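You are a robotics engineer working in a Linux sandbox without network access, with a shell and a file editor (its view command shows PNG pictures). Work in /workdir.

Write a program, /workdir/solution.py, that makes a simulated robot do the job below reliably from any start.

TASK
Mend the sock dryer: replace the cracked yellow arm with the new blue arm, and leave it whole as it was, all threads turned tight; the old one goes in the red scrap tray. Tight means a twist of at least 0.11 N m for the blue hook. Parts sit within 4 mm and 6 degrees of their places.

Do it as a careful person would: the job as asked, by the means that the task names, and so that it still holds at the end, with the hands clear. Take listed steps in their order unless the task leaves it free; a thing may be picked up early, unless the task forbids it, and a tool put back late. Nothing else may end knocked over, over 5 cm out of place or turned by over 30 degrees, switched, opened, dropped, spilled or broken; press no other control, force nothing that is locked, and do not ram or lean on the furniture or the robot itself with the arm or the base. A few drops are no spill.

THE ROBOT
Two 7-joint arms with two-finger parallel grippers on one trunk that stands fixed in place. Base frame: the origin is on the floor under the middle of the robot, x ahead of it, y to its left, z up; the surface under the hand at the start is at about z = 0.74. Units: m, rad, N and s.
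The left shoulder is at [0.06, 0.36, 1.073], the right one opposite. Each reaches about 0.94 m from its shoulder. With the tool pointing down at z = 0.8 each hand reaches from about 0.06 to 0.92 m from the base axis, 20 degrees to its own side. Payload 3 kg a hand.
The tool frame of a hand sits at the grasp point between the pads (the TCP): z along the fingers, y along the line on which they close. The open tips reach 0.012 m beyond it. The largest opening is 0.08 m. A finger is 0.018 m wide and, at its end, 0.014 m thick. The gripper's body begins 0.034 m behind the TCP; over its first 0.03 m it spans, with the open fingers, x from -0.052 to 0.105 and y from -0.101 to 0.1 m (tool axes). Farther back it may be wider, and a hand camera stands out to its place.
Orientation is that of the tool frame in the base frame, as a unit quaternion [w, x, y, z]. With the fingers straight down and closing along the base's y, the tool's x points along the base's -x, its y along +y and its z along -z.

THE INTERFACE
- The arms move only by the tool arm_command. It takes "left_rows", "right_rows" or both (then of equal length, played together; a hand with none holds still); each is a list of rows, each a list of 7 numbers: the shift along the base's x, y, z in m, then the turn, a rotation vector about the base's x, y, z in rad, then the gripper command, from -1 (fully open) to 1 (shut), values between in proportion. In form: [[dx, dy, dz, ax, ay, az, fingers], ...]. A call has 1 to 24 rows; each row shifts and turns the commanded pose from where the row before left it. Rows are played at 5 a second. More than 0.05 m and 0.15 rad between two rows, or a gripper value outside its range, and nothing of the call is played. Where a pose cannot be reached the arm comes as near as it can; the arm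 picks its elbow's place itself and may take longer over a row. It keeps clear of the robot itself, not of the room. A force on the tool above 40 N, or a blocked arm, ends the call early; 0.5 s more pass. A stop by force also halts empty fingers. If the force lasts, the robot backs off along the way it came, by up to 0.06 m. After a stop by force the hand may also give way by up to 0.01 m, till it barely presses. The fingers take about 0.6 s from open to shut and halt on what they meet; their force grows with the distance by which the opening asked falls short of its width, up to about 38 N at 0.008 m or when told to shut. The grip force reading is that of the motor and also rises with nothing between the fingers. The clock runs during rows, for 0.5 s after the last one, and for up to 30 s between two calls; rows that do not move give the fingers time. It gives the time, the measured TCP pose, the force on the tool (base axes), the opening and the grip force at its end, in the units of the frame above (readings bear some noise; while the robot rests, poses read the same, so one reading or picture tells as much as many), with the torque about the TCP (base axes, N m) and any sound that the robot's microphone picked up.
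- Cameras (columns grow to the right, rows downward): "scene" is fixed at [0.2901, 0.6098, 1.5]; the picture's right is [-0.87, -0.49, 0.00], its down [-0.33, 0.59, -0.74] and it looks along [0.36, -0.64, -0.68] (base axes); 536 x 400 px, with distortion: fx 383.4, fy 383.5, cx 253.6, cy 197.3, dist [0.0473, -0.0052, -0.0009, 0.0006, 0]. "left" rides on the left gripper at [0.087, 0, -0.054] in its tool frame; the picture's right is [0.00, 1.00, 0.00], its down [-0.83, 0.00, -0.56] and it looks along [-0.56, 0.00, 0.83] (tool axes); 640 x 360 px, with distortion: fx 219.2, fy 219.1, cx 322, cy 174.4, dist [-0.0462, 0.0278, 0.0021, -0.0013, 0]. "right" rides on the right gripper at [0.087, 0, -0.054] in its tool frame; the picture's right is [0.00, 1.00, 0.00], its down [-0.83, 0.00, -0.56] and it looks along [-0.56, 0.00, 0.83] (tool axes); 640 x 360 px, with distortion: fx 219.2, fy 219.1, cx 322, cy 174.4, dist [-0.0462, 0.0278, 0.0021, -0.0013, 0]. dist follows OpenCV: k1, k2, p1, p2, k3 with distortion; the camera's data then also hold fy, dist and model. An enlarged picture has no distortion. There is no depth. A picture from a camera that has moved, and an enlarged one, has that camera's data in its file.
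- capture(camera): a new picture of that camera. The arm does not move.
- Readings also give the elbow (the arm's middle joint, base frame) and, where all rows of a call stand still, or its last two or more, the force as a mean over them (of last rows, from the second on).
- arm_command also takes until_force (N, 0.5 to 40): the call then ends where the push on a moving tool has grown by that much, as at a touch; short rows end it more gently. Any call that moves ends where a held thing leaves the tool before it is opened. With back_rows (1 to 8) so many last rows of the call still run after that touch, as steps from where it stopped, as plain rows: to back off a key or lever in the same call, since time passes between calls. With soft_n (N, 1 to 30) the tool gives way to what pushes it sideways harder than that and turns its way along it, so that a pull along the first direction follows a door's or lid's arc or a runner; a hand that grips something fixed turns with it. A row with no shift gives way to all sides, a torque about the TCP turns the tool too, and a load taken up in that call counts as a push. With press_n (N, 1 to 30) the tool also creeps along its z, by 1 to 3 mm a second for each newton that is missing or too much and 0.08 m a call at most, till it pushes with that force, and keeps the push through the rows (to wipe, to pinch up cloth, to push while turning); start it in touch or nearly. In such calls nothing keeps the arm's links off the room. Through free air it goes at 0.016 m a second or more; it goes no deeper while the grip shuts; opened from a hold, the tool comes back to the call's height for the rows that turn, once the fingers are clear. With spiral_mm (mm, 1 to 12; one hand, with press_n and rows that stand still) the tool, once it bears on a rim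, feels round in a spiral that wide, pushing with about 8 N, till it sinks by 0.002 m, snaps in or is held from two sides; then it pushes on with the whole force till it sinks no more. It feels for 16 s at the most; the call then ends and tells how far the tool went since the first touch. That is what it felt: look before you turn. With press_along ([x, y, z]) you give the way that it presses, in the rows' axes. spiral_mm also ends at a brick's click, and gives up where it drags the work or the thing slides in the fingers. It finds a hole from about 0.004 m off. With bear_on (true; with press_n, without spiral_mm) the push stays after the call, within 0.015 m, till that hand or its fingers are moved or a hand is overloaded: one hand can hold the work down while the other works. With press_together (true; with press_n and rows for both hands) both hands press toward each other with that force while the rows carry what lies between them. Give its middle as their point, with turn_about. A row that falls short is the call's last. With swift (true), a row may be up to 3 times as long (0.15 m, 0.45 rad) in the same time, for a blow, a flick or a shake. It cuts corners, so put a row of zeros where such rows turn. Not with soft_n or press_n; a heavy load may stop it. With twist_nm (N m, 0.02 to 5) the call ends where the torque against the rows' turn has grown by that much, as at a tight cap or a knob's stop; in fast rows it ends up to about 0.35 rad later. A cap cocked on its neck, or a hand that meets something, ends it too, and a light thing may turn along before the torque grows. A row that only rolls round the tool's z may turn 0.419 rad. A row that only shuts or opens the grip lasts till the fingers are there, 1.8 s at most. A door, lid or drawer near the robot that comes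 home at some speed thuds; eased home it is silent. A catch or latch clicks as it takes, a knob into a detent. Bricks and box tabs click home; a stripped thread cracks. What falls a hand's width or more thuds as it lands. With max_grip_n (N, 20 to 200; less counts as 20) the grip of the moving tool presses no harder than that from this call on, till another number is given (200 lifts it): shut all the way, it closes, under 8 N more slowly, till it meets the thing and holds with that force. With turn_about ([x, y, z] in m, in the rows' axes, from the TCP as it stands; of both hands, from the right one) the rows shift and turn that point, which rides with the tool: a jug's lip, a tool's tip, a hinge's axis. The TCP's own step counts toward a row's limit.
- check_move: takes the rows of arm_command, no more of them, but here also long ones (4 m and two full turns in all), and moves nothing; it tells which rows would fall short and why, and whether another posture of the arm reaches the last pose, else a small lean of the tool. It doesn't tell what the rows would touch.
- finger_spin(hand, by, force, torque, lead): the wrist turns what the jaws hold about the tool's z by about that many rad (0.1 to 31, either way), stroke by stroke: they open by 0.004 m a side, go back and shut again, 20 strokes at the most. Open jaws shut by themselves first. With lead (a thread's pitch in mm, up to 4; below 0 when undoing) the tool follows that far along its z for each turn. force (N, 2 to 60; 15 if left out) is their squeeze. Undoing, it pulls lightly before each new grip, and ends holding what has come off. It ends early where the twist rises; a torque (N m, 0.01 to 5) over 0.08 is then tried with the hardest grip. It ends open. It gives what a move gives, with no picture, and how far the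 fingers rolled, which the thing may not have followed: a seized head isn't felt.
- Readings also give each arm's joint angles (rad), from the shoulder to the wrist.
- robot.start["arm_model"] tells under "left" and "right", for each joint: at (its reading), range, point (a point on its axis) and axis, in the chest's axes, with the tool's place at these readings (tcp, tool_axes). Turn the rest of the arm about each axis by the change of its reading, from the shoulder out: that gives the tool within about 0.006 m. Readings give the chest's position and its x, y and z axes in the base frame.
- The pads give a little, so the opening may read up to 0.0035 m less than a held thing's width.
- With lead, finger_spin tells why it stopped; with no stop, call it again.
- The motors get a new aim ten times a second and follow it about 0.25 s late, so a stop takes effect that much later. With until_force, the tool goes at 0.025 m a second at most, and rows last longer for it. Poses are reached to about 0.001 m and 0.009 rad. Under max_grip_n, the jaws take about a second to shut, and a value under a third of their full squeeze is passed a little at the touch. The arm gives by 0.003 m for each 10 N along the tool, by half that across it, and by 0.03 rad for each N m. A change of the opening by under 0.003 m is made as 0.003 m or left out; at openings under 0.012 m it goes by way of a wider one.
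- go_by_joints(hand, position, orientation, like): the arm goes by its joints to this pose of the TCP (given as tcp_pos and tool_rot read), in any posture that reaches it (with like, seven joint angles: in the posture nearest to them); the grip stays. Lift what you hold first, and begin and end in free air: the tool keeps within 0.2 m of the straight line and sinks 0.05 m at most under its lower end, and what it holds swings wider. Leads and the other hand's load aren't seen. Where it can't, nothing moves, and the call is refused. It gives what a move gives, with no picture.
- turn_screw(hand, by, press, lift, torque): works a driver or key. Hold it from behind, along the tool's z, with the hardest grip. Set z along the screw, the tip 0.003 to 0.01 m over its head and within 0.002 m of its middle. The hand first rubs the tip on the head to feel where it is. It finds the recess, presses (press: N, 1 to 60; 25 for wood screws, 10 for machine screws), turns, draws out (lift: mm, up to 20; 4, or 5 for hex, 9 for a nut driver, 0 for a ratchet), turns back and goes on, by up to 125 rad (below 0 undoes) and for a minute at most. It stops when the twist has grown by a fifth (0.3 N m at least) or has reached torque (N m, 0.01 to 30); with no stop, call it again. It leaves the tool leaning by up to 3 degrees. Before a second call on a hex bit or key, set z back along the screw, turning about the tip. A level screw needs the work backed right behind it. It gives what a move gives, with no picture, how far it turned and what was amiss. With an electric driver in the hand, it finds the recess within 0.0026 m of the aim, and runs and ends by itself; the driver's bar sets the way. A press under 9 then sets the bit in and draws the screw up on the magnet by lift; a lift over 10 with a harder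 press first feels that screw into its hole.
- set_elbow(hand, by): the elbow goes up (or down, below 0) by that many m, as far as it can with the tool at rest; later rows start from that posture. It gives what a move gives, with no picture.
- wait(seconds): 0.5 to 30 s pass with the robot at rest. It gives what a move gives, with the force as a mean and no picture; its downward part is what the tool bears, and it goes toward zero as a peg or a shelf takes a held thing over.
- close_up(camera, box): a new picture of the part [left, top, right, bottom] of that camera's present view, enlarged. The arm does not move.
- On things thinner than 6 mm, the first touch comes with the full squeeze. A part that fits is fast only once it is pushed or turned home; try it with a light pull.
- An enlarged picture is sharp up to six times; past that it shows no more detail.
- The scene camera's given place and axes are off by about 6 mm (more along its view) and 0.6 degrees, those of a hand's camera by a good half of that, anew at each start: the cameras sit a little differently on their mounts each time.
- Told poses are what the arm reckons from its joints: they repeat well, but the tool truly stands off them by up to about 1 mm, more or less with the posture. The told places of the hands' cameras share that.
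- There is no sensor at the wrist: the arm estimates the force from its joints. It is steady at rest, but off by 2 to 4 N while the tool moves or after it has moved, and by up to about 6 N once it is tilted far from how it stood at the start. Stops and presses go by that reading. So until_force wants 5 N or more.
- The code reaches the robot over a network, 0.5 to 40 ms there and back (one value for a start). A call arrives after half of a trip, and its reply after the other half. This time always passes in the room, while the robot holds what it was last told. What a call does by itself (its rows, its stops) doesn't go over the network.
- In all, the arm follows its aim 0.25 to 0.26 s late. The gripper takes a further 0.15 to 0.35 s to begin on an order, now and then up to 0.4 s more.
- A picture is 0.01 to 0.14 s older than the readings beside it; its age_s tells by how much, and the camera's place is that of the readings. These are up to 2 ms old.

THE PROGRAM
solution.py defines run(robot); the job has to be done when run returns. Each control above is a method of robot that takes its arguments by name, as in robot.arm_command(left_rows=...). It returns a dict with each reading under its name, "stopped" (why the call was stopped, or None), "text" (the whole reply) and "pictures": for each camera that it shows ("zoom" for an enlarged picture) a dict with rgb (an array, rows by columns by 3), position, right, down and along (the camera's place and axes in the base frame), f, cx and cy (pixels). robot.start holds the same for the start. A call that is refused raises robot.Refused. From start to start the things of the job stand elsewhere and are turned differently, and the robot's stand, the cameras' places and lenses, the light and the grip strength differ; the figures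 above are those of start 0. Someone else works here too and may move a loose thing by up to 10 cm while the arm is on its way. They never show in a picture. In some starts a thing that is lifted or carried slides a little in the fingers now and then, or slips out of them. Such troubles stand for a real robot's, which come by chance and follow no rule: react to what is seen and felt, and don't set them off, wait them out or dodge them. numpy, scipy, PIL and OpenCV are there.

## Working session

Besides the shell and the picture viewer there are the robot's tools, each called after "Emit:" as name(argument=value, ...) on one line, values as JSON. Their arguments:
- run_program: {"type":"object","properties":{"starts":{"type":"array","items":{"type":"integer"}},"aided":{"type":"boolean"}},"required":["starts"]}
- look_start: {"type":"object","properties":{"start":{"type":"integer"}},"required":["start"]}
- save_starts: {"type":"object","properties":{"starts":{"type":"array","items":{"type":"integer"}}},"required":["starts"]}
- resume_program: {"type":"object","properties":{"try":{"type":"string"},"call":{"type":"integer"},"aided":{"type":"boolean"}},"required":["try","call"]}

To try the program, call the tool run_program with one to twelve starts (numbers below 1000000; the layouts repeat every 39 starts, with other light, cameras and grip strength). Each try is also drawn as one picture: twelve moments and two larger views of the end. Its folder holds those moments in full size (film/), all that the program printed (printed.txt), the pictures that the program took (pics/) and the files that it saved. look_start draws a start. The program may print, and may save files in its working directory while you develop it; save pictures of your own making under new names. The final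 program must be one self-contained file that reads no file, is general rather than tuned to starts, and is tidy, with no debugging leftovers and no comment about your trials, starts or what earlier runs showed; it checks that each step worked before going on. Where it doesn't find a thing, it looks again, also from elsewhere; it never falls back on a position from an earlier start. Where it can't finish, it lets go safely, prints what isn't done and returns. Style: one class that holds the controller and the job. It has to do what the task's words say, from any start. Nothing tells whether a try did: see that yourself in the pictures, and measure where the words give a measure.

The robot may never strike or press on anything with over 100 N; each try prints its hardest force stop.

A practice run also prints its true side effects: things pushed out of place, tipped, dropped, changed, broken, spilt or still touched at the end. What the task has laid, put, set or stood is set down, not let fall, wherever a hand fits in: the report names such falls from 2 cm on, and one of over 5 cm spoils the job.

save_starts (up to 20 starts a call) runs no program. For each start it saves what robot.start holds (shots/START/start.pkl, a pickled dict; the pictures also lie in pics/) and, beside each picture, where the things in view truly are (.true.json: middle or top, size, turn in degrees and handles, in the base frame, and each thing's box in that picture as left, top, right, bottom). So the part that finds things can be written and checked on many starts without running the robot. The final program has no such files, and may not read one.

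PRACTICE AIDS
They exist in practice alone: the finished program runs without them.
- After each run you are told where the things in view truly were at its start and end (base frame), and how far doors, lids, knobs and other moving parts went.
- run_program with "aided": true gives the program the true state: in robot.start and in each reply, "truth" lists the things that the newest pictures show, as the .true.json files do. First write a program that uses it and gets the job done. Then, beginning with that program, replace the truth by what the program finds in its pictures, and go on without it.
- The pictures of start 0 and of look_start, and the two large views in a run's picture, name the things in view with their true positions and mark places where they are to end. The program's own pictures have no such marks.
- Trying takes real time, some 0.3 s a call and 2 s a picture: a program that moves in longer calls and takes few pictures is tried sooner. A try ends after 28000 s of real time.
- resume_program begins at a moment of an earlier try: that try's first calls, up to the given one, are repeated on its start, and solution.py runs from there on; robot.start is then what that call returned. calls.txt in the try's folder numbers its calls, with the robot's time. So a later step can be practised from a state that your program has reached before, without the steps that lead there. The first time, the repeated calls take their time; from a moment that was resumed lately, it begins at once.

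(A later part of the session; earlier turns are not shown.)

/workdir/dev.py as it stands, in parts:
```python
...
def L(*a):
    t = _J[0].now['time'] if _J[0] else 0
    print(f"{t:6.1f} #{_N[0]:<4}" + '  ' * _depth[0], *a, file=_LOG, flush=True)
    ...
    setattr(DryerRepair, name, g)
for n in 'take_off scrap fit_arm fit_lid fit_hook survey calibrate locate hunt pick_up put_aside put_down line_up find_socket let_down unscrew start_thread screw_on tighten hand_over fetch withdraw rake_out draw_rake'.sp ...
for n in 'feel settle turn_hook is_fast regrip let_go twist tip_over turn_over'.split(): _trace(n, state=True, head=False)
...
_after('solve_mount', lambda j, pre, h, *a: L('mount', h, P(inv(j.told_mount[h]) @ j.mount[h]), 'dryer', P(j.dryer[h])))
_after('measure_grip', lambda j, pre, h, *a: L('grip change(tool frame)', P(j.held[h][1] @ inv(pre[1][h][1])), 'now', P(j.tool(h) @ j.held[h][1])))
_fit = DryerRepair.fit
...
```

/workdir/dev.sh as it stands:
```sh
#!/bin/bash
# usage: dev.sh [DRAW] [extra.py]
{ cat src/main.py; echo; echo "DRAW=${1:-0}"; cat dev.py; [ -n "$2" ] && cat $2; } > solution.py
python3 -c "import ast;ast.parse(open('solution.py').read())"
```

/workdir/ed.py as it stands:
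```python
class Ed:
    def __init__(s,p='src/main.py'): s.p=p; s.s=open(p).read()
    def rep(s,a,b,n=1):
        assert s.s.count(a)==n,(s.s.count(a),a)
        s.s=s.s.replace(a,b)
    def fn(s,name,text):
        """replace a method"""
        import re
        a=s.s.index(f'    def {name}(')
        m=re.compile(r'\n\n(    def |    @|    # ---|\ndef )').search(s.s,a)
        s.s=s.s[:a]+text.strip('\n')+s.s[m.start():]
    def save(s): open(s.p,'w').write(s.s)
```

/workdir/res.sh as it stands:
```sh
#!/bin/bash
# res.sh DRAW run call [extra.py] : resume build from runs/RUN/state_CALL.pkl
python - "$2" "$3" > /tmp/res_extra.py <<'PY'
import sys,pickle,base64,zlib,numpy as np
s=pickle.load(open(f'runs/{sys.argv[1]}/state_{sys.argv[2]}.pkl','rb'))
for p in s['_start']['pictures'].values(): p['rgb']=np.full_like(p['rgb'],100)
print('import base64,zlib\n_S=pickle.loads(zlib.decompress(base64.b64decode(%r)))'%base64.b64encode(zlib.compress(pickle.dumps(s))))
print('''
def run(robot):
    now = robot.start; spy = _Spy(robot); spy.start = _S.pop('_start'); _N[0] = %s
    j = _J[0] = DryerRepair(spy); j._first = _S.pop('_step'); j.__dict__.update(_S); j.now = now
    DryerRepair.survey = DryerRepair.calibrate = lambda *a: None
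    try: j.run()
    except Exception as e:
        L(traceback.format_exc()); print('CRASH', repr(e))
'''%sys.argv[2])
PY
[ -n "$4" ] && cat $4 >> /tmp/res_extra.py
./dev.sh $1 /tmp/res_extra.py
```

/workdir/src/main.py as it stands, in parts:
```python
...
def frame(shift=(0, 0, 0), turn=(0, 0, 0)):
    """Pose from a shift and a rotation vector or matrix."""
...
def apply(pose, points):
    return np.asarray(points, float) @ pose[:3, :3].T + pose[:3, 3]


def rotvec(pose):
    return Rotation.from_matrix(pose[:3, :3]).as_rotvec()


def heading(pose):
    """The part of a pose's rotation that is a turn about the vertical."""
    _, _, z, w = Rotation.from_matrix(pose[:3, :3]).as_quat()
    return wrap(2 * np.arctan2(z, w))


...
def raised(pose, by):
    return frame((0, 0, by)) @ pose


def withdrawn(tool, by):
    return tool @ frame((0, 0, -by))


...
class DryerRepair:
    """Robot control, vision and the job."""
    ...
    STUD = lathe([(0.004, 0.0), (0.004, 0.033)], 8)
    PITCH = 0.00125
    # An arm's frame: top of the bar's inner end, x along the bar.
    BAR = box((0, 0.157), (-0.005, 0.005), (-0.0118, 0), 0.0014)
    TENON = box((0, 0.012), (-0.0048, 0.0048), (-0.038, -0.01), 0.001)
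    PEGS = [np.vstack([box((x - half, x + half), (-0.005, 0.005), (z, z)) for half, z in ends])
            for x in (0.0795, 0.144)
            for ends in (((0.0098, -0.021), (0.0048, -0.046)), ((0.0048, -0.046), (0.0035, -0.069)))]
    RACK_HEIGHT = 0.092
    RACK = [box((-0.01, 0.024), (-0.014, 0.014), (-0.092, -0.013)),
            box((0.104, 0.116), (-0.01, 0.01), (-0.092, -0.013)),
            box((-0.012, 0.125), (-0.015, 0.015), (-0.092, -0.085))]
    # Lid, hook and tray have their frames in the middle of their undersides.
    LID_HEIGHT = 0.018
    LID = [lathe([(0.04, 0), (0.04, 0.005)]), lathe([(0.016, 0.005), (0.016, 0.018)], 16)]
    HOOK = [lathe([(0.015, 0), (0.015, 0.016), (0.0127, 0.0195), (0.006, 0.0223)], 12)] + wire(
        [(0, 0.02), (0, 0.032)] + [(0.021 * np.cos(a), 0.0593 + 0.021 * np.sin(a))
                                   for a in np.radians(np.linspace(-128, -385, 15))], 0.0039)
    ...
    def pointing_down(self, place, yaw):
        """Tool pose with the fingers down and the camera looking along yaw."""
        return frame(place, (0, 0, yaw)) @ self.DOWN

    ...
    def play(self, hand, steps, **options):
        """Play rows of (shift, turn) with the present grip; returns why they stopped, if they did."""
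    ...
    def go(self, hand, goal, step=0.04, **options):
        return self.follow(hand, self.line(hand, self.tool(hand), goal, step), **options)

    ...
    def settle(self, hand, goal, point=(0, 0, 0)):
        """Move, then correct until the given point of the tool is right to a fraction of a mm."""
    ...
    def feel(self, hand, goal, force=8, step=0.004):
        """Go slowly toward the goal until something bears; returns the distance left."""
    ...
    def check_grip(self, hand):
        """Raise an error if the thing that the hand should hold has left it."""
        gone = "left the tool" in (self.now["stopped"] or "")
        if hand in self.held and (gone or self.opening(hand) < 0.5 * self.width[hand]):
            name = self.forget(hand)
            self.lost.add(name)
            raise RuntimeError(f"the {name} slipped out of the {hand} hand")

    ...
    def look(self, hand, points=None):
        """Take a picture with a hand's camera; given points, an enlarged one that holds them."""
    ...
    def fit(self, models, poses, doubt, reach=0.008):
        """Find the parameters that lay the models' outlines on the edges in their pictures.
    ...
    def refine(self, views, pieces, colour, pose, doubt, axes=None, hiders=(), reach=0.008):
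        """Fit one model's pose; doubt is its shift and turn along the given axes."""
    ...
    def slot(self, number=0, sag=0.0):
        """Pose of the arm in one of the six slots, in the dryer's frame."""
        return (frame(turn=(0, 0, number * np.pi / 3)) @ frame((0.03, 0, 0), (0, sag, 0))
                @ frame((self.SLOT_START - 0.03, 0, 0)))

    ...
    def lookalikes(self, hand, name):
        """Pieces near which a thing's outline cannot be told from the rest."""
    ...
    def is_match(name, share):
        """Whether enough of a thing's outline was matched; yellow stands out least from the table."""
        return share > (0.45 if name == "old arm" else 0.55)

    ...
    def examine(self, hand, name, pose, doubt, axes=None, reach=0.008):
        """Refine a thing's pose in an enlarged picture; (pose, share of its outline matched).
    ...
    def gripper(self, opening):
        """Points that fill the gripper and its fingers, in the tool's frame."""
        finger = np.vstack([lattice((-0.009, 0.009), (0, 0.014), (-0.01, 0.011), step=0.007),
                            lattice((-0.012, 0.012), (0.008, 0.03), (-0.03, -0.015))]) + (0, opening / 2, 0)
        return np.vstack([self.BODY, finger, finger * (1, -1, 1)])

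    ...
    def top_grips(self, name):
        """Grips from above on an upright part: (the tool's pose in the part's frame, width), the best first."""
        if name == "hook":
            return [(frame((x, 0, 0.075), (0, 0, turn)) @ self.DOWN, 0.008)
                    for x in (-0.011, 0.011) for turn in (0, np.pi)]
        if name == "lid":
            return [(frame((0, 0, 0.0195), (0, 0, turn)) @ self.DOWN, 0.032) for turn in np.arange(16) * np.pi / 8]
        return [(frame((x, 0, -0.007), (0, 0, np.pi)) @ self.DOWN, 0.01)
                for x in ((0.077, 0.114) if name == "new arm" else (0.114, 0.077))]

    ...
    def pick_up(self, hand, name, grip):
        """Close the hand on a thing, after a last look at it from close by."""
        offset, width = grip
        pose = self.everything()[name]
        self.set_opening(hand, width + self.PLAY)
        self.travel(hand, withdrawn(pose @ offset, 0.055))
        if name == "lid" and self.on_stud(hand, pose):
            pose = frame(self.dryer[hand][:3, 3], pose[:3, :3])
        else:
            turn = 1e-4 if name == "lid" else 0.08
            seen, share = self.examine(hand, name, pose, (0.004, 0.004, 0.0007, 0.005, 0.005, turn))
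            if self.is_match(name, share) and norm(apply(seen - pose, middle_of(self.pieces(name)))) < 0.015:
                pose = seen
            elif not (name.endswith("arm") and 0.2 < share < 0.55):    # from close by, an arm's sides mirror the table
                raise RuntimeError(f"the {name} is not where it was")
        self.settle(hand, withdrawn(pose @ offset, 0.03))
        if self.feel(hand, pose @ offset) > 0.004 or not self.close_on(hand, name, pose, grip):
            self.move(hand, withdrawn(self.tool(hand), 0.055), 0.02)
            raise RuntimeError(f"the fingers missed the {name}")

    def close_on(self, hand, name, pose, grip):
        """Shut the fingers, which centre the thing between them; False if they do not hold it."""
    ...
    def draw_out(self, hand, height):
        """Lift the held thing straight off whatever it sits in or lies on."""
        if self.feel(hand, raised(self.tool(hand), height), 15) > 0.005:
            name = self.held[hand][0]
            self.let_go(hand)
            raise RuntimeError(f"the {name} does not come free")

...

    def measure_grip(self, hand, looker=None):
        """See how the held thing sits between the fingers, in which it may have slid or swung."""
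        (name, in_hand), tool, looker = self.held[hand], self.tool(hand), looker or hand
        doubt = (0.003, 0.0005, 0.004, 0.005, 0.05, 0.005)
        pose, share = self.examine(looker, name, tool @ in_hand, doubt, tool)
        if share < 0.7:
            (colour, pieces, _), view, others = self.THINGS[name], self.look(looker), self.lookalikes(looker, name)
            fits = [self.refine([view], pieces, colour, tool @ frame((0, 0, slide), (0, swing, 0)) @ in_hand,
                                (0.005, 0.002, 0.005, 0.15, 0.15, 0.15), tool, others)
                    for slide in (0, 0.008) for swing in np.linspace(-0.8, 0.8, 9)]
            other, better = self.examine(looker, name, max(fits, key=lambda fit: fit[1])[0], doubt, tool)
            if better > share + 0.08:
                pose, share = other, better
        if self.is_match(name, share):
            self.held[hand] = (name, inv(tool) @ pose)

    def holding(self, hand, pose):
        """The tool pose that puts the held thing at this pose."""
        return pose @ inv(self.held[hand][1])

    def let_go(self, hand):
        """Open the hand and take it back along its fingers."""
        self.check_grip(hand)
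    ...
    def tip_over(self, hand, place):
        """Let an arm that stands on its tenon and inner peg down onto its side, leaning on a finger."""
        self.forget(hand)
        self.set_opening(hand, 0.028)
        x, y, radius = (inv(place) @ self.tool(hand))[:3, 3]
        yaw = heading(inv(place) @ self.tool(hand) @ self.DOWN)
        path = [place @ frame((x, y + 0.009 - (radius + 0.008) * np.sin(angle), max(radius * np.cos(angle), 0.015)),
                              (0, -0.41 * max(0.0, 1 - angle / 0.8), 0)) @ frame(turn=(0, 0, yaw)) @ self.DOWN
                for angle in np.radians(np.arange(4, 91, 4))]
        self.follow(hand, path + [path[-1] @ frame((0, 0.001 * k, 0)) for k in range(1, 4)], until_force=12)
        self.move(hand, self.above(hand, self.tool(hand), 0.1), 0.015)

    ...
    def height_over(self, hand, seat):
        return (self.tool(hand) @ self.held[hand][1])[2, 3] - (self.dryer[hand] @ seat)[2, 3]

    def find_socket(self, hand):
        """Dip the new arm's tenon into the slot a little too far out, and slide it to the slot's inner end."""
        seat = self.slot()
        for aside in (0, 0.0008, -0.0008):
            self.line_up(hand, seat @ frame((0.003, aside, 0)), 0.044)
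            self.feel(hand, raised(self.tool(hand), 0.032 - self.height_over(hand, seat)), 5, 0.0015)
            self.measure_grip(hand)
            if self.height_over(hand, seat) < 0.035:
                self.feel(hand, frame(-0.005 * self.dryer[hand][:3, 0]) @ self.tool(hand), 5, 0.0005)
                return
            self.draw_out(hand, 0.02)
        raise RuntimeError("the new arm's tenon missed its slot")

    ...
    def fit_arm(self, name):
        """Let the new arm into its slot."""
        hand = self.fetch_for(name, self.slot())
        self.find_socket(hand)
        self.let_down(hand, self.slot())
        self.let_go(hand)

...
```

```bash
cd /workdir && python - <<'E'
from ed import Ed
e=Ed()
e.rep("""                self.feel(hand, frame(-0.005 * self.dryer[hand][:3, 0]) @ self.tool(hand), 5, 0.0005)
""","""                self.go(hand, frame(-0.006 * self.dryer[hand][:3, 0]) @ self.tool(hand), 0.0005, until_force=5)
""")
e.fn('let_down','''
    def work_in(self, hand):
        """Lower the tenon into its socket. It binds if it rubs the slot's inner end, and catches if it is far off."""
        seat, outward, start = self.slot(), self.dryer[hand][:3, 0], self.tool(hand)
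        gap = 0.0004
        for _ in range(10):
            nudge = gap + (start - self.tool(hand))[:3, 3] @ outward
            self.play(hand, [np.r_[nudge * outward + (0, 0, 0.0003), 0, 0, 0], np.zeros(6)])
            before = self.height_over(hand, seat)
            self.go(hand, raised(self.tool(hand), -before - 0.003), 0.003, until_force=6)
            self.check_grip(hand)
            height = self.height_over(hand, seat)
            if height < 0.003:
                self.feel(hand, raised(self.tool(hand), -height - 0.003), 8)
                return
            if abs(height - self.TENON_DEPTH) < 0.003:
                gap -= 0.0006
            elif before - height < 0.002:
                gap += 0.0003
        self.draw_out(hand, start[2, 3] + 0.02 - self.tool(hand)[2, 3])
        raise RuntimeError("the new arm did not go into its seat")

    def let_down(self, hand, seat):
        """Lower the lid or the hook onto the stud, feeling for it if need be; if it stops short, lift it again."""
        name, start = self.held[hand][0], self.tool(hand)[2, 3]
        self.feel(hand, raised(self.tool(hand), -self.height_over(hand, seat) - 0.003), 6)
        if self.height_over(hand, seat) > 0.003:
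            self.play(hand, [np.zeros(6)] * 6, press_n=8, spiral_mm=3)
            self.check_grip(hand)
        if self.height_over(hand, seat) > 0.003:
            self.draw_out(hand, start + 0.02 - self.tool(hand)[2, 3])
            raise RuntimeError(f"the {name} did not go into its seat")
''')
e.rep("        self.let_down(hand, self.slot())\n","        self.work_in(hand)\n")
e.rep("    RACK_HEIGHT = 0.092\n","    TENON_DEPTH = 0.026              # below the slot's floor\n    RACK_HEIGHT = 0.092\n")
e.rep("""for x in ((0.077, 0.114) if name == "new arm" else (0.114, 0.077))]""","""for x in ((0.052, 0.077, 0.114) if name == "new arm" else (0.114, 0.077))]""")
# tips off the table
e.rep("""        self.settle(hand, withdrawn(pose @ offset, 0.03))
        if self.feel(hand, pose @ offset) > 0.004 or not self.close_on(hand, name, pose, grip):
""","""        tips = apply(pose @ offset, self.gripper(width))[:, 2].min()
        tool = raised(pose @ offset, max(0.0, self.table + 0.0025 - tips))
        self.settle(hand, withdrawn(tool, 0.03))
        if self.feel(hand, tool) > 0.004 or not self.close_on(hand, name, pose, grip):
""")
e.fn('measure_grip','''
    def measure_grip(self, hand, looker=None):
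        """See how the held thing sits between the fingers, in which it may have slid or swung."""
        tool, looker = self.tool(hand), looker or hand
        doubt = (0.003, 0.0005, 0.004, 0.005, 0.05, 0.005)
        for _ in range(4):
            name, in_hand = self.held[hand]
            pose, share = self.examine(looker, name, tool @ in_hand, doubt, tool)
            if share < 0.7:
                colour, pieces, _ = self.THINGS[name]
                view, others = self.look(looker), self.lookalikes(looker, name)
                fits = [self.refine([view], pieces, colour, tool @ frame((0, 0, slide), (0, swing, 0)) @ in_hand,
                                    (0.005, 0.002, 0.005, 0.15, 0.15, 0.15), tool, others)
                        for slide in (0, 0.008) for swing in np.linspace(-0.8, 0.8, 9)]
                other, better = self.examine(looker, name, max(fits, key=lambda fit: fit[1])[0], doubt, tool)
                if better > share + 0.08:
                    pose, share = other, better
            if self.is_match(name, share):
                self.held[hand] = (name, inv(tool) @ pose)
            if norm(rotvec(self.held[hand][1] @ inv(in_hand))) < 0.025:
                return
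''')
e.rep("""        x, y, radius = (inv(place) @ self.tool(hand))[:3, 3]
        yaw = heading(inv(place) @ self.tool(hand) @ self.DOWN)
        path = [place @ frame((x, y + 0.009 - (radius + 0.008) * np.sin(angle), max(radius * np.cos(angle), 0.015)),
                              (0, -0.41 * max(0.0, 1 - angle / 0.8), 0)) @ frame(turn=(0, 0, yaw)) @ self.DOWN
                for angle in np.radians(np.arange(4, 91, 4))]
""","""        start = inv(place) @ self.tool(hand)
        (x, y, radius), level = start[:3, 3], self.pointing_down((0, 0, 0), heading(start @ self.DOWN))
        path = [place @ frame((x, y + 0.009 - (radius + 0.008) * np.sin(angle), max(radius * np.cos(angle), 0.015)),
                              rotvec(start @ inv(level)) * max(0.0, 1 - angle / 0.8)) @ level
                for angle in np.radians(np.arange(4, 91, 4))]
""")
e.save()
s=open('dev.py').read().replace("find_socket let_down","find_socket work_in let_down")
open('dev.py','w').write(s)
E
cat > /tmp/x.py <<'E'
DryerRepair.fit_lid = lambda self, name: (_ for _ in ()).throw(LookupError('stop'))
DryerRepair.withdraw = lambda self: None
_w = DryerRepair.work_in
_cnt = [0]
def _w2(self, hand):
    # repeat the insertion several times, with deliberate errors
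    rng = np.random.default_rng(1)
    for k in range(5):
        try: _w(self, hand)
        except RuntimeError as e: L('FAILED', e)
        self.look(hand)
        self.feel(hand, raised(self.tool(hand), 0.05 - self.height_over(hand, self.slot())), 15)
        self.find_socket(hand)
    _w(self, hand)
DryerRepair.work_in = _w2
E
./res.sh 2 045_start13 198 /tmp/x.py
```

```text
(no output)
```

Emit:
resume_program(try="045_start13", call=198, aided=true)

```text
start 13: the program ran to its end; ended at 486 s after 133 calls; force stops 0; side effects: none; picture: runs/046_start13/film.png
truly, at the start (base frame, m): blue arm middle [0.78, -0.045, 0.785], turned -90.0 degrees; blue arm middle [0.862, 0.003, 0.785], turned -30.0 degrees; blue arm middle [0.862, 0.097, 0.785], turned 30.0 degrees; blue arm middle [0.78, 0.144, 0.785], turned 90.0 degrees; blue arm middle [0.773, -0.28, 0.797], turned 0.0 degrees; blue arm middle [0.698, 0.003, 0.785], turned -150.0 degrees; hub lid middle [0.78, 0.05, 0.83], turned -90.0 degrees; blue hook middle [0.78, 0.05, 0.882], turned -90.0 degrees; cracked yellow arm middle [0.698, 0.097, 0.785], turned 150.0 degrees; scrap tray top [0.78, 0.39, 0.744], turned -90.0 degrees; red scrap tray middle [0.78, 0.39, 0.755], turned -90.0 degrees
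truly, at the end (base frame, m): blue arm middle [0.78, -0.045, 0.784], turned -90.0 degrees; blue arm middle [0.862, 0.003, 0.784], turned -30.0 degrees; blue arm middle [0.862, 0.097, 0.784], turned 30.0 degrees; blue arm middle [0.78, 0.144, 0.784], turned 90.0 degrees; blue arm middle [0.698, 0.097, 0.785], turned 150.0 degrees; blue arm middle [0.698, 0.003, 0.784], turned -150.0 degrees; hub lid middle [0.594, -0.108, 0.749], turned -87.0 degrees; blue hook middle [0.613, 0.247, 0.783], turned -59.0 degrees; cracked yellow arm middle [0.771, 0.355, 0.749], turned 177.0 degrees; scrap tray top [0.78, 0.39, 0.744], turned -90.0 degrees
Giving up: stop. Not done: put the lid back, screw the hook tight.
```

```bash
cd /workdir && grep "choose_grip\|FAILED\|!" runs/046_start13/log.txt | cut -c1-150; awk '/> work_in/{p=1} p{print} /< work_in|> find_socket/{p=0}' runs/046_start13/log.txt | sed -e 's/  */ /g' -e 's/ r \[.*//' | cut -c1-150 | head -90
```

```text
 325.4 #201      < choose_grip() = (right, ([52.0 0.0 -7.0 | -0.0 0.0 180.0], 0.0100)) 
 364.1 #228 > work_in(right)
 364.1 #229 . 2 [-0.3 0.2 0.3] -> [720.1 85.7 848.2] [0.6, -0.4, -1.0] [-0.08, 0.19, 0.0] 0.0099
 365.0 #230 STOP stopped in row 3 (right hand): the force on the tool changed by as much as was asked; the 
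 365.0 #230 . 14 [ 0. 0. -35.3] -> [719.8 85.5 847.6] [0.9, -1.8, -0.6] [-0.04, 0.27, 0.05] 0.0099
 366.1 #231 . 2 [-0.4 0.2 0.3] -> [719.8 85.5 847.6] [1.1, -1.5, -0.7] [-0.03, 0.27, 0.08] 0.0099
 367.0 #232 STOP stopped in row 11 (right hand): the force on the tool changed by as much as was asked; the
 367.0 #232 . 14 [ 0. 0. -34.7] -> [720.1 84.7 825.2] [-0.2, -0.7, 0.3] [-0.09, 0.09, 0.03] 0.0099
 369.7 #233 . 2 [-1. 0.6 0.3] -> [719.7 85. 825.4] [2.1, -2.3, -0.3] [-0.16, 0.08, 0.07] 0.0099
 370.6 #234 . 7 [ 0. 0. -12.3] -> [719.6 84.9 813.4] [0.6, -3.8, 2.2] [-0.02, 0.0, 0.12] 0.0099
 372.5 #235 . 1 [ 0. 0. -0.4] -> [719.6 84.9 813.3] [0.9, -3.6, 1.9] [0.01, -0.01, 0.15] 0.0099
 373.2 #235 < feel(right, [719.6 84.9 813.0 | 149.8 0.5 -179.9], 8) = 0.0003 tcp [719.6 84.9 813.3 | -30.2 -0.5 -0.1] F[0.9, -3.6, 1.9] M[0.01, -0.01,
 373.2 #236 TRUTH blue arm [0.698, 0.098, 0.785] 150.0 1
 373.2 #237 . 16 [ 0. 0. 52.7] -> [718.2 86.4 865.2] [1.0, -0.2, -1.9] [-0.05, 0.2, -0.02] 0.0099
 377.0 #237 < feel(right, [719.6 84.9 866.0 | 149.8 0.5 -179.9], 15) = 0.0022 tcp [718.2 86.4 865.2 | -30.1 -0.4 -0.1] F[1.0, -0.2, -1.9] M[-0.05, 0.2
 377.0 #237 > find_socket(right)
 387.4 #250 > work_in(right)
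 387.4 #251 . 2 [-0.3 0.2 0.3] -> [720.1 85.2 848.2] [-0.7, -0.5, 0.2] [-0.01, 0.03, 0.09] 0.0099
 388.3 #252 . 14 [ 0. 0. -35.3] -> [719.4 84.9 813.1] [0.5, 0.4, 2.2] [-0.12, 0.09, 0.03] 0.0099
 391.7 #253 . 1 [ 0. 0. -0.2] -> [719.4 84.9 813.1] [0.4, 0.5, 2.0] [-0.12, 0.1, 0.04] 0.0099
 392.4 #253 < feel(right, [719.4 84.9 812.9 | 149.9 0.7 -179.7], 8) = 0.0002 tcp [719.4 84.9 813.1 | -30.1 -0.7 -0.3] F[0.4, 0.5, 2.0] M[-0.12, 0.1, 0
 392.4 #254 TRUTH blue arm [0.698, 0.097, 0.785] 150.0 1
 392.4 #255 . 16 [ 0. 0. 52.8] -> [719.6 84.8 865.9] [-0.4, -1.0, -0.9] [-0.01, 0.12, 0.0] 0.0099
 396.1 #255 < feel(right, [719.4 84.9 865.9 | 149.9 0.7 -179.7], 15) = 0.0002 tcp [719.6 84.8 865.9 | -30.1 -0.7 -0.3] F[-0.4, -1.0, -0.9] M[-0.01, 0.
 396.1 #255 > find_socket(right)
 403.5 #263 > work_in(right)
 403.5 #264 . 2 [-0.3 0.2 0.3] -> [720.1 85.2 847.7] [0.3, -0.1, 1.9] [0.0, 0.02, 0.2] 0.0099
 404.4 #265 STOP stopped in row 3 (right hand): the force on the tool changed by as much as was asked; the 
 404.4 #265 . 14 [ 0. 0. -34.9] -> [719.8 85.4 847.5] [0.4, 0.1, 1.8] [0.02, 0.02, 0.13] 0.0099
 405.6 #266 . 2 [-0.3 0.2 0.3] -> [719.8 85.4 847.4] [0.2, 0.1, 1.8] [0.02, 0.03, 0.12] 0.0099
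 406.5 #267 STOP stopped in row 11 (right hand): the force on the tool changed by as much as was asked; the
 406.5 #267 . 14 [ 0. 0. -35.] -> [719.7 85. 822.7] [0.4, -1.7, -0.5] [0.09, 0.16, 0.06] 0.0099
 409.3 #268 . 2 [-0.4 0.3 0.3] -> [719.7 85.3 823.6] [2.5, -2.9, -1.3] [0.11, 0.05, 0.08] 0.0099
 410.2 #269 STOP stopped in row 3 (right hand): the force on the tool changed by as much as was asked; the 
 410.2 #269 . 6 [ 0. 0. -11.3] -> [719.7 85.3 823.1] [-0.7, -2.1, 0.0] [0.03, 0.0, 0.05] 0.0099
 411.4 #270 . 2 [-0.6 0.3 0.3] -> [719.4 85.6 823. ] [1.1, -3.1, -0.1] [0.01, -0.04, 0.07] 0.0099
 412.3 #271 STOP stopped in row 4 (right hand): the force on the tool changed by as much as was asked; the 
 412.3 #271 . 6 [ 0. 0. -10.7] -> [719.3 85.2 822.5] [1.4, -2.8, -0.2] [0.04, -0.01, 0.02] 0.0099
 413.6 #272 . 2 [-0.6 0.3 0.3] -> [719.2 85.2 822.9] [4.3, -3.9, -1.7] [0.08, -0.09, 0.0] 0.0099
 414.5 #273 . 6 [ 0. 0. -10.3] -> [719.3 85. 814.3] [3.6, -4.1, 2.2] [0.07, -0.02, 0.11] 0.0099
 416.2 #274 . 1 [ 0. 0. -1.7] -> [719.3 85. 812.9] [3.1, -4.0, 3.0] [0.02, 0.04, 0.1] 0.0099
 416.9 #274 < feel(right, [719.3 85.0 812.6 | 149.7 0.6 180.0], 8) = 0.0003 tcp [719.3 85.0 812.9 | -30.3 -0.6 0.0] F[3.1, -4.0, 3.0] M[0.02, 0.04, 0.
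 416.9 #276 . 16 [ 0. 0. 52.7] -> [717.7 86.5 863.7] [0.1, -1.1, -1.9] [0.02, 0.11, 0.04] 0.0099
 420.6 #276 < feel(right, [719.3 85.0 865.6 | 149.7 0.6 180.0], 15) = 0.0029 tcp [717.7 86.5 863.7 | -30.3 -0.3 0.1] F[0.1, -1.1, -1.9] M[0.02, 0.11, 
 420.6 #276 > find_socket(right)
 429.9 #287 > work_in(right)
 429.9 #288 . 2 [-0.3 0.2 0.3] -> [720.1 85.4 848.7] [-0.2, 0.1, 1.4] [-0.04, 0.11, 0.14] 0.0099
 430.8 #289 STOP stopped in row 4 (right hand): the force on the tool changed by as much as was asked; the 
 430.8 #289 . 14 [ 0. 0. -35.7] -> [719.5 85. 846.7] [0.9, 0.1, 0.0] [-0.16, 0.21, 0.06] 0.0099
 432.0 #290 . 2 [-0.3 0.1 0.3] -> [719.5 85.2 846.9] [0.7, -0.2, 0.0] [-0.18, 0.2, 0.06] 0.0099
 432.9 #291 . 14 [ 0. 0. -34.] -> [719.3 85. 813.3] [1.0, -1.3, 1.5] [0.0, 0.22, 0.16] 0.0099
 436.3 #292 . 1 [ 0. 0. -0.4] -> [719.3 85. 813.3] [1.1, -1.2, 2.0] [0.01, 0.21, 0.17] 0.0099
 437.0 #292 < feel(right, [719.3 85.0 812.9 | 149.7 -0.1 -179.9], 8) = 0.0004 tcp [719.3 85.0 813.3 | -30.3 0.1 -0.1] F[1.1, -1.2, 2.0] M[0.01, 0.21, 
 437.0 #294 . 16 [ 0. 0. 52.6] -> [719.7 84.8 865.3] [-0.3, -1.1, -0.9] [0.01, 0.09, 0.1] 0.0099
 440.7 #294 < feel(right, [719.3 85.0 865.9 | 149.7 -0.1 -179.9], 15) = 0.0007 tcp [719.7 84.8 865.3 | -30.3 0.1 -0.1] F[-0.3, -1.1, -0.9] M[0.01, 0.0
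 440.7 #294 > find_socket(right)
 449.6 #304 > work_in(right)
 449.6 #305 . 2 [-0.3 0.2 0.3] -> [719.5 84.7 847.9] [0.0, 0.1, 0.3] [-0.13, 0.17, 0.05] 0.0099
 450.5 #306 . 14 [ 0. 0. -35.] -> [719.5 85. 813.2] [1.1, -0.9, 1.9] [0.0, 0.15, 0.05] 0.0099
 453.8 #307 . 1 [ 0. 0. -0.3] -> [719.5 85.1 813.2] [0.5, -1.3, 3.7] [-0.02, 0.15, 0.03] 0.0099
 454.6 #307 < feel(right, [719.5 85.0 812.9 | 149.6 -0.4 180.0], 8) = 0.0003 tcp [719.5 85.1 813.2 | -30.4 0.3 0.1] F[0.5, -1.3, 3.7] M[-0.02, 0.15, 0
 454.6 #308 TRUTH blue arm [0.699, 0.098, 0.785] 150.0 1
 454.6 #309 . 16 [ 0. 0. 52.6] -> [719.2 84.9 864.6] [0.4, -0.8, -1.3] [0.05, 0.0, -0.09] 0.0099
 458.3 #309 < feel(right, [719.5 85.1 865.8 | 149.6 -0.3 179.9], 15) = 0.0012 tcp [719.2 84.9 864.6 | -30.4 0.4 0.0] F[0.4, -0.8, -1.3] M[0.05, 0.0, -
 458.3 #309 > find_socket(right)
 465.8 #317 > work_in(right)
 465.8 #318 . 2 [-0.3 0.2 0.3] -> [719.7 85. 847.8] [-0.4, -0.2, -0.2] [0.06, 0.05, 0.13] 0.0099
 466.7 #319 STOP stopped in row 4 (right hand): the force on the tool changed by as much as was asked; the 
 466.7 #319 . 14 [ 0. 0. -35.] -> [719.5 84.8 846.5] [0.1, -0.7, -0.2] [0.03, 0.04, 0.09] 0.0099
 467.9 #320 . 2 [-0.5 0.3 0.3] -> [718.7 85.2 847.6] [0.5, -0.8, -0.7] [0.07, 0.16, 0.01] 0.0099
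 468.8 #321 . 14 [ 0. 0. -34.9] -> [719.5 85. 813.1] [-1.8, -2.7, 2.5] [0.0, 0.09, -0.06] 0.0099
 472.1 #322 . 1 [ 0. 0. -0.4] -> [719.5 85. 813. ] [-2.1, -2.7, 3.1] [0.01, 0.05, -0.07] 0.0099
 472.9 #322 < feel(right, [719.5 85.0 812.7 | 149.9 -0.1 -180.0], 8) = 0.0003 tcp [719.5 85.0 813.0 | -30.1 0.1 -0.0] F[-2.1, -2.7, 3.1] M[0.01, 0.05,
 472.9 #323 . 3 [0. 0. 0.] -> [719.4 85.1 812. ] [-0.8, -1.7, 1.0] [0.1, 0.11, 0.05] 0.026
 474.4 #324 . 5 [ 0.1 -0. 50. ] -> [719.1 85.1 862.1] [0.3, -0.9, -0.6] [0.06, 0.1, 0.03] 0.026
 475.9 #324 < let_go(right) = None tcp [719.1 85.1 862.1 | -30.1 0.0 0.0] F[0.3, -0.9, -0.6] M[0.06, 0.1, 0.03] op 0.026
 475.9 #324 > locate(left, new arm)
 475.9 #325 . 6 [ 0. 0. 126.7] -> [718.8 85.2 988.2] [-1.0, -0.2, -1.4] [-0.02, 0.0, 0.06] 0.026
 477.6 #326 . J [ 0.33 -0.36 1.069] -> [ 329.7 -359.9 1068.6]
 482.0 #327 . J [0.651 0.117 0.989] -> [650.9 116.4 988.5] l [0.38, 0.35, 0.01, 1.81, -0.0, 0.98, 0.0]
 484.8 #328 < glance() = ([766.4 59.0 817.7 | 150.1 0.3 -0.1], 0.9298) 
 484.8 #329 < examine() = ([767.4 58.4 819.8 | 150.0 1.5 -0.3], 0.8976) 
 484.8 #329 < is_fitted() = True 
 484.8 #329 > locate(left, lid)
 484.8 #330 . J [ 0.557 -0.075 0.989] -> [556.8 -76.6 988.5] l [0.7, 0.42, 0.02, 1.71, -0.02, 1.02, 0.01]
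 486.3 #331 < glance() = ([594.0 -108.5 738.7 | 150.0 -0.3 -0.2], 1.0000) 
 486.3 #331 < is_fitted() = False 
```

```bash
cd /workdir && ls && wc src/main.py && cat final.sh
```

```text
base.py
dd.sh
dev.py
dev.sh
dr.py
drop.py
e1.py
e10.py
e2.py
e3.py
e4.py
e5.py
e6.py
e7.py
e8.py
e9.py
ed.py
final.sh
lg.sh
m.png
m1.py
m2.png
m2.py
mk.sh
mont.py
mounts.pkl
off.py
pics
py
res.sh
runs
shots
solution.py
src
start0
t1.py
t2.py
t3.py
t4.py
tab.py
vis0.py
  1844  11504 100860 src/main.py
#!/bin/bash
cp src/main.py solution.py
```

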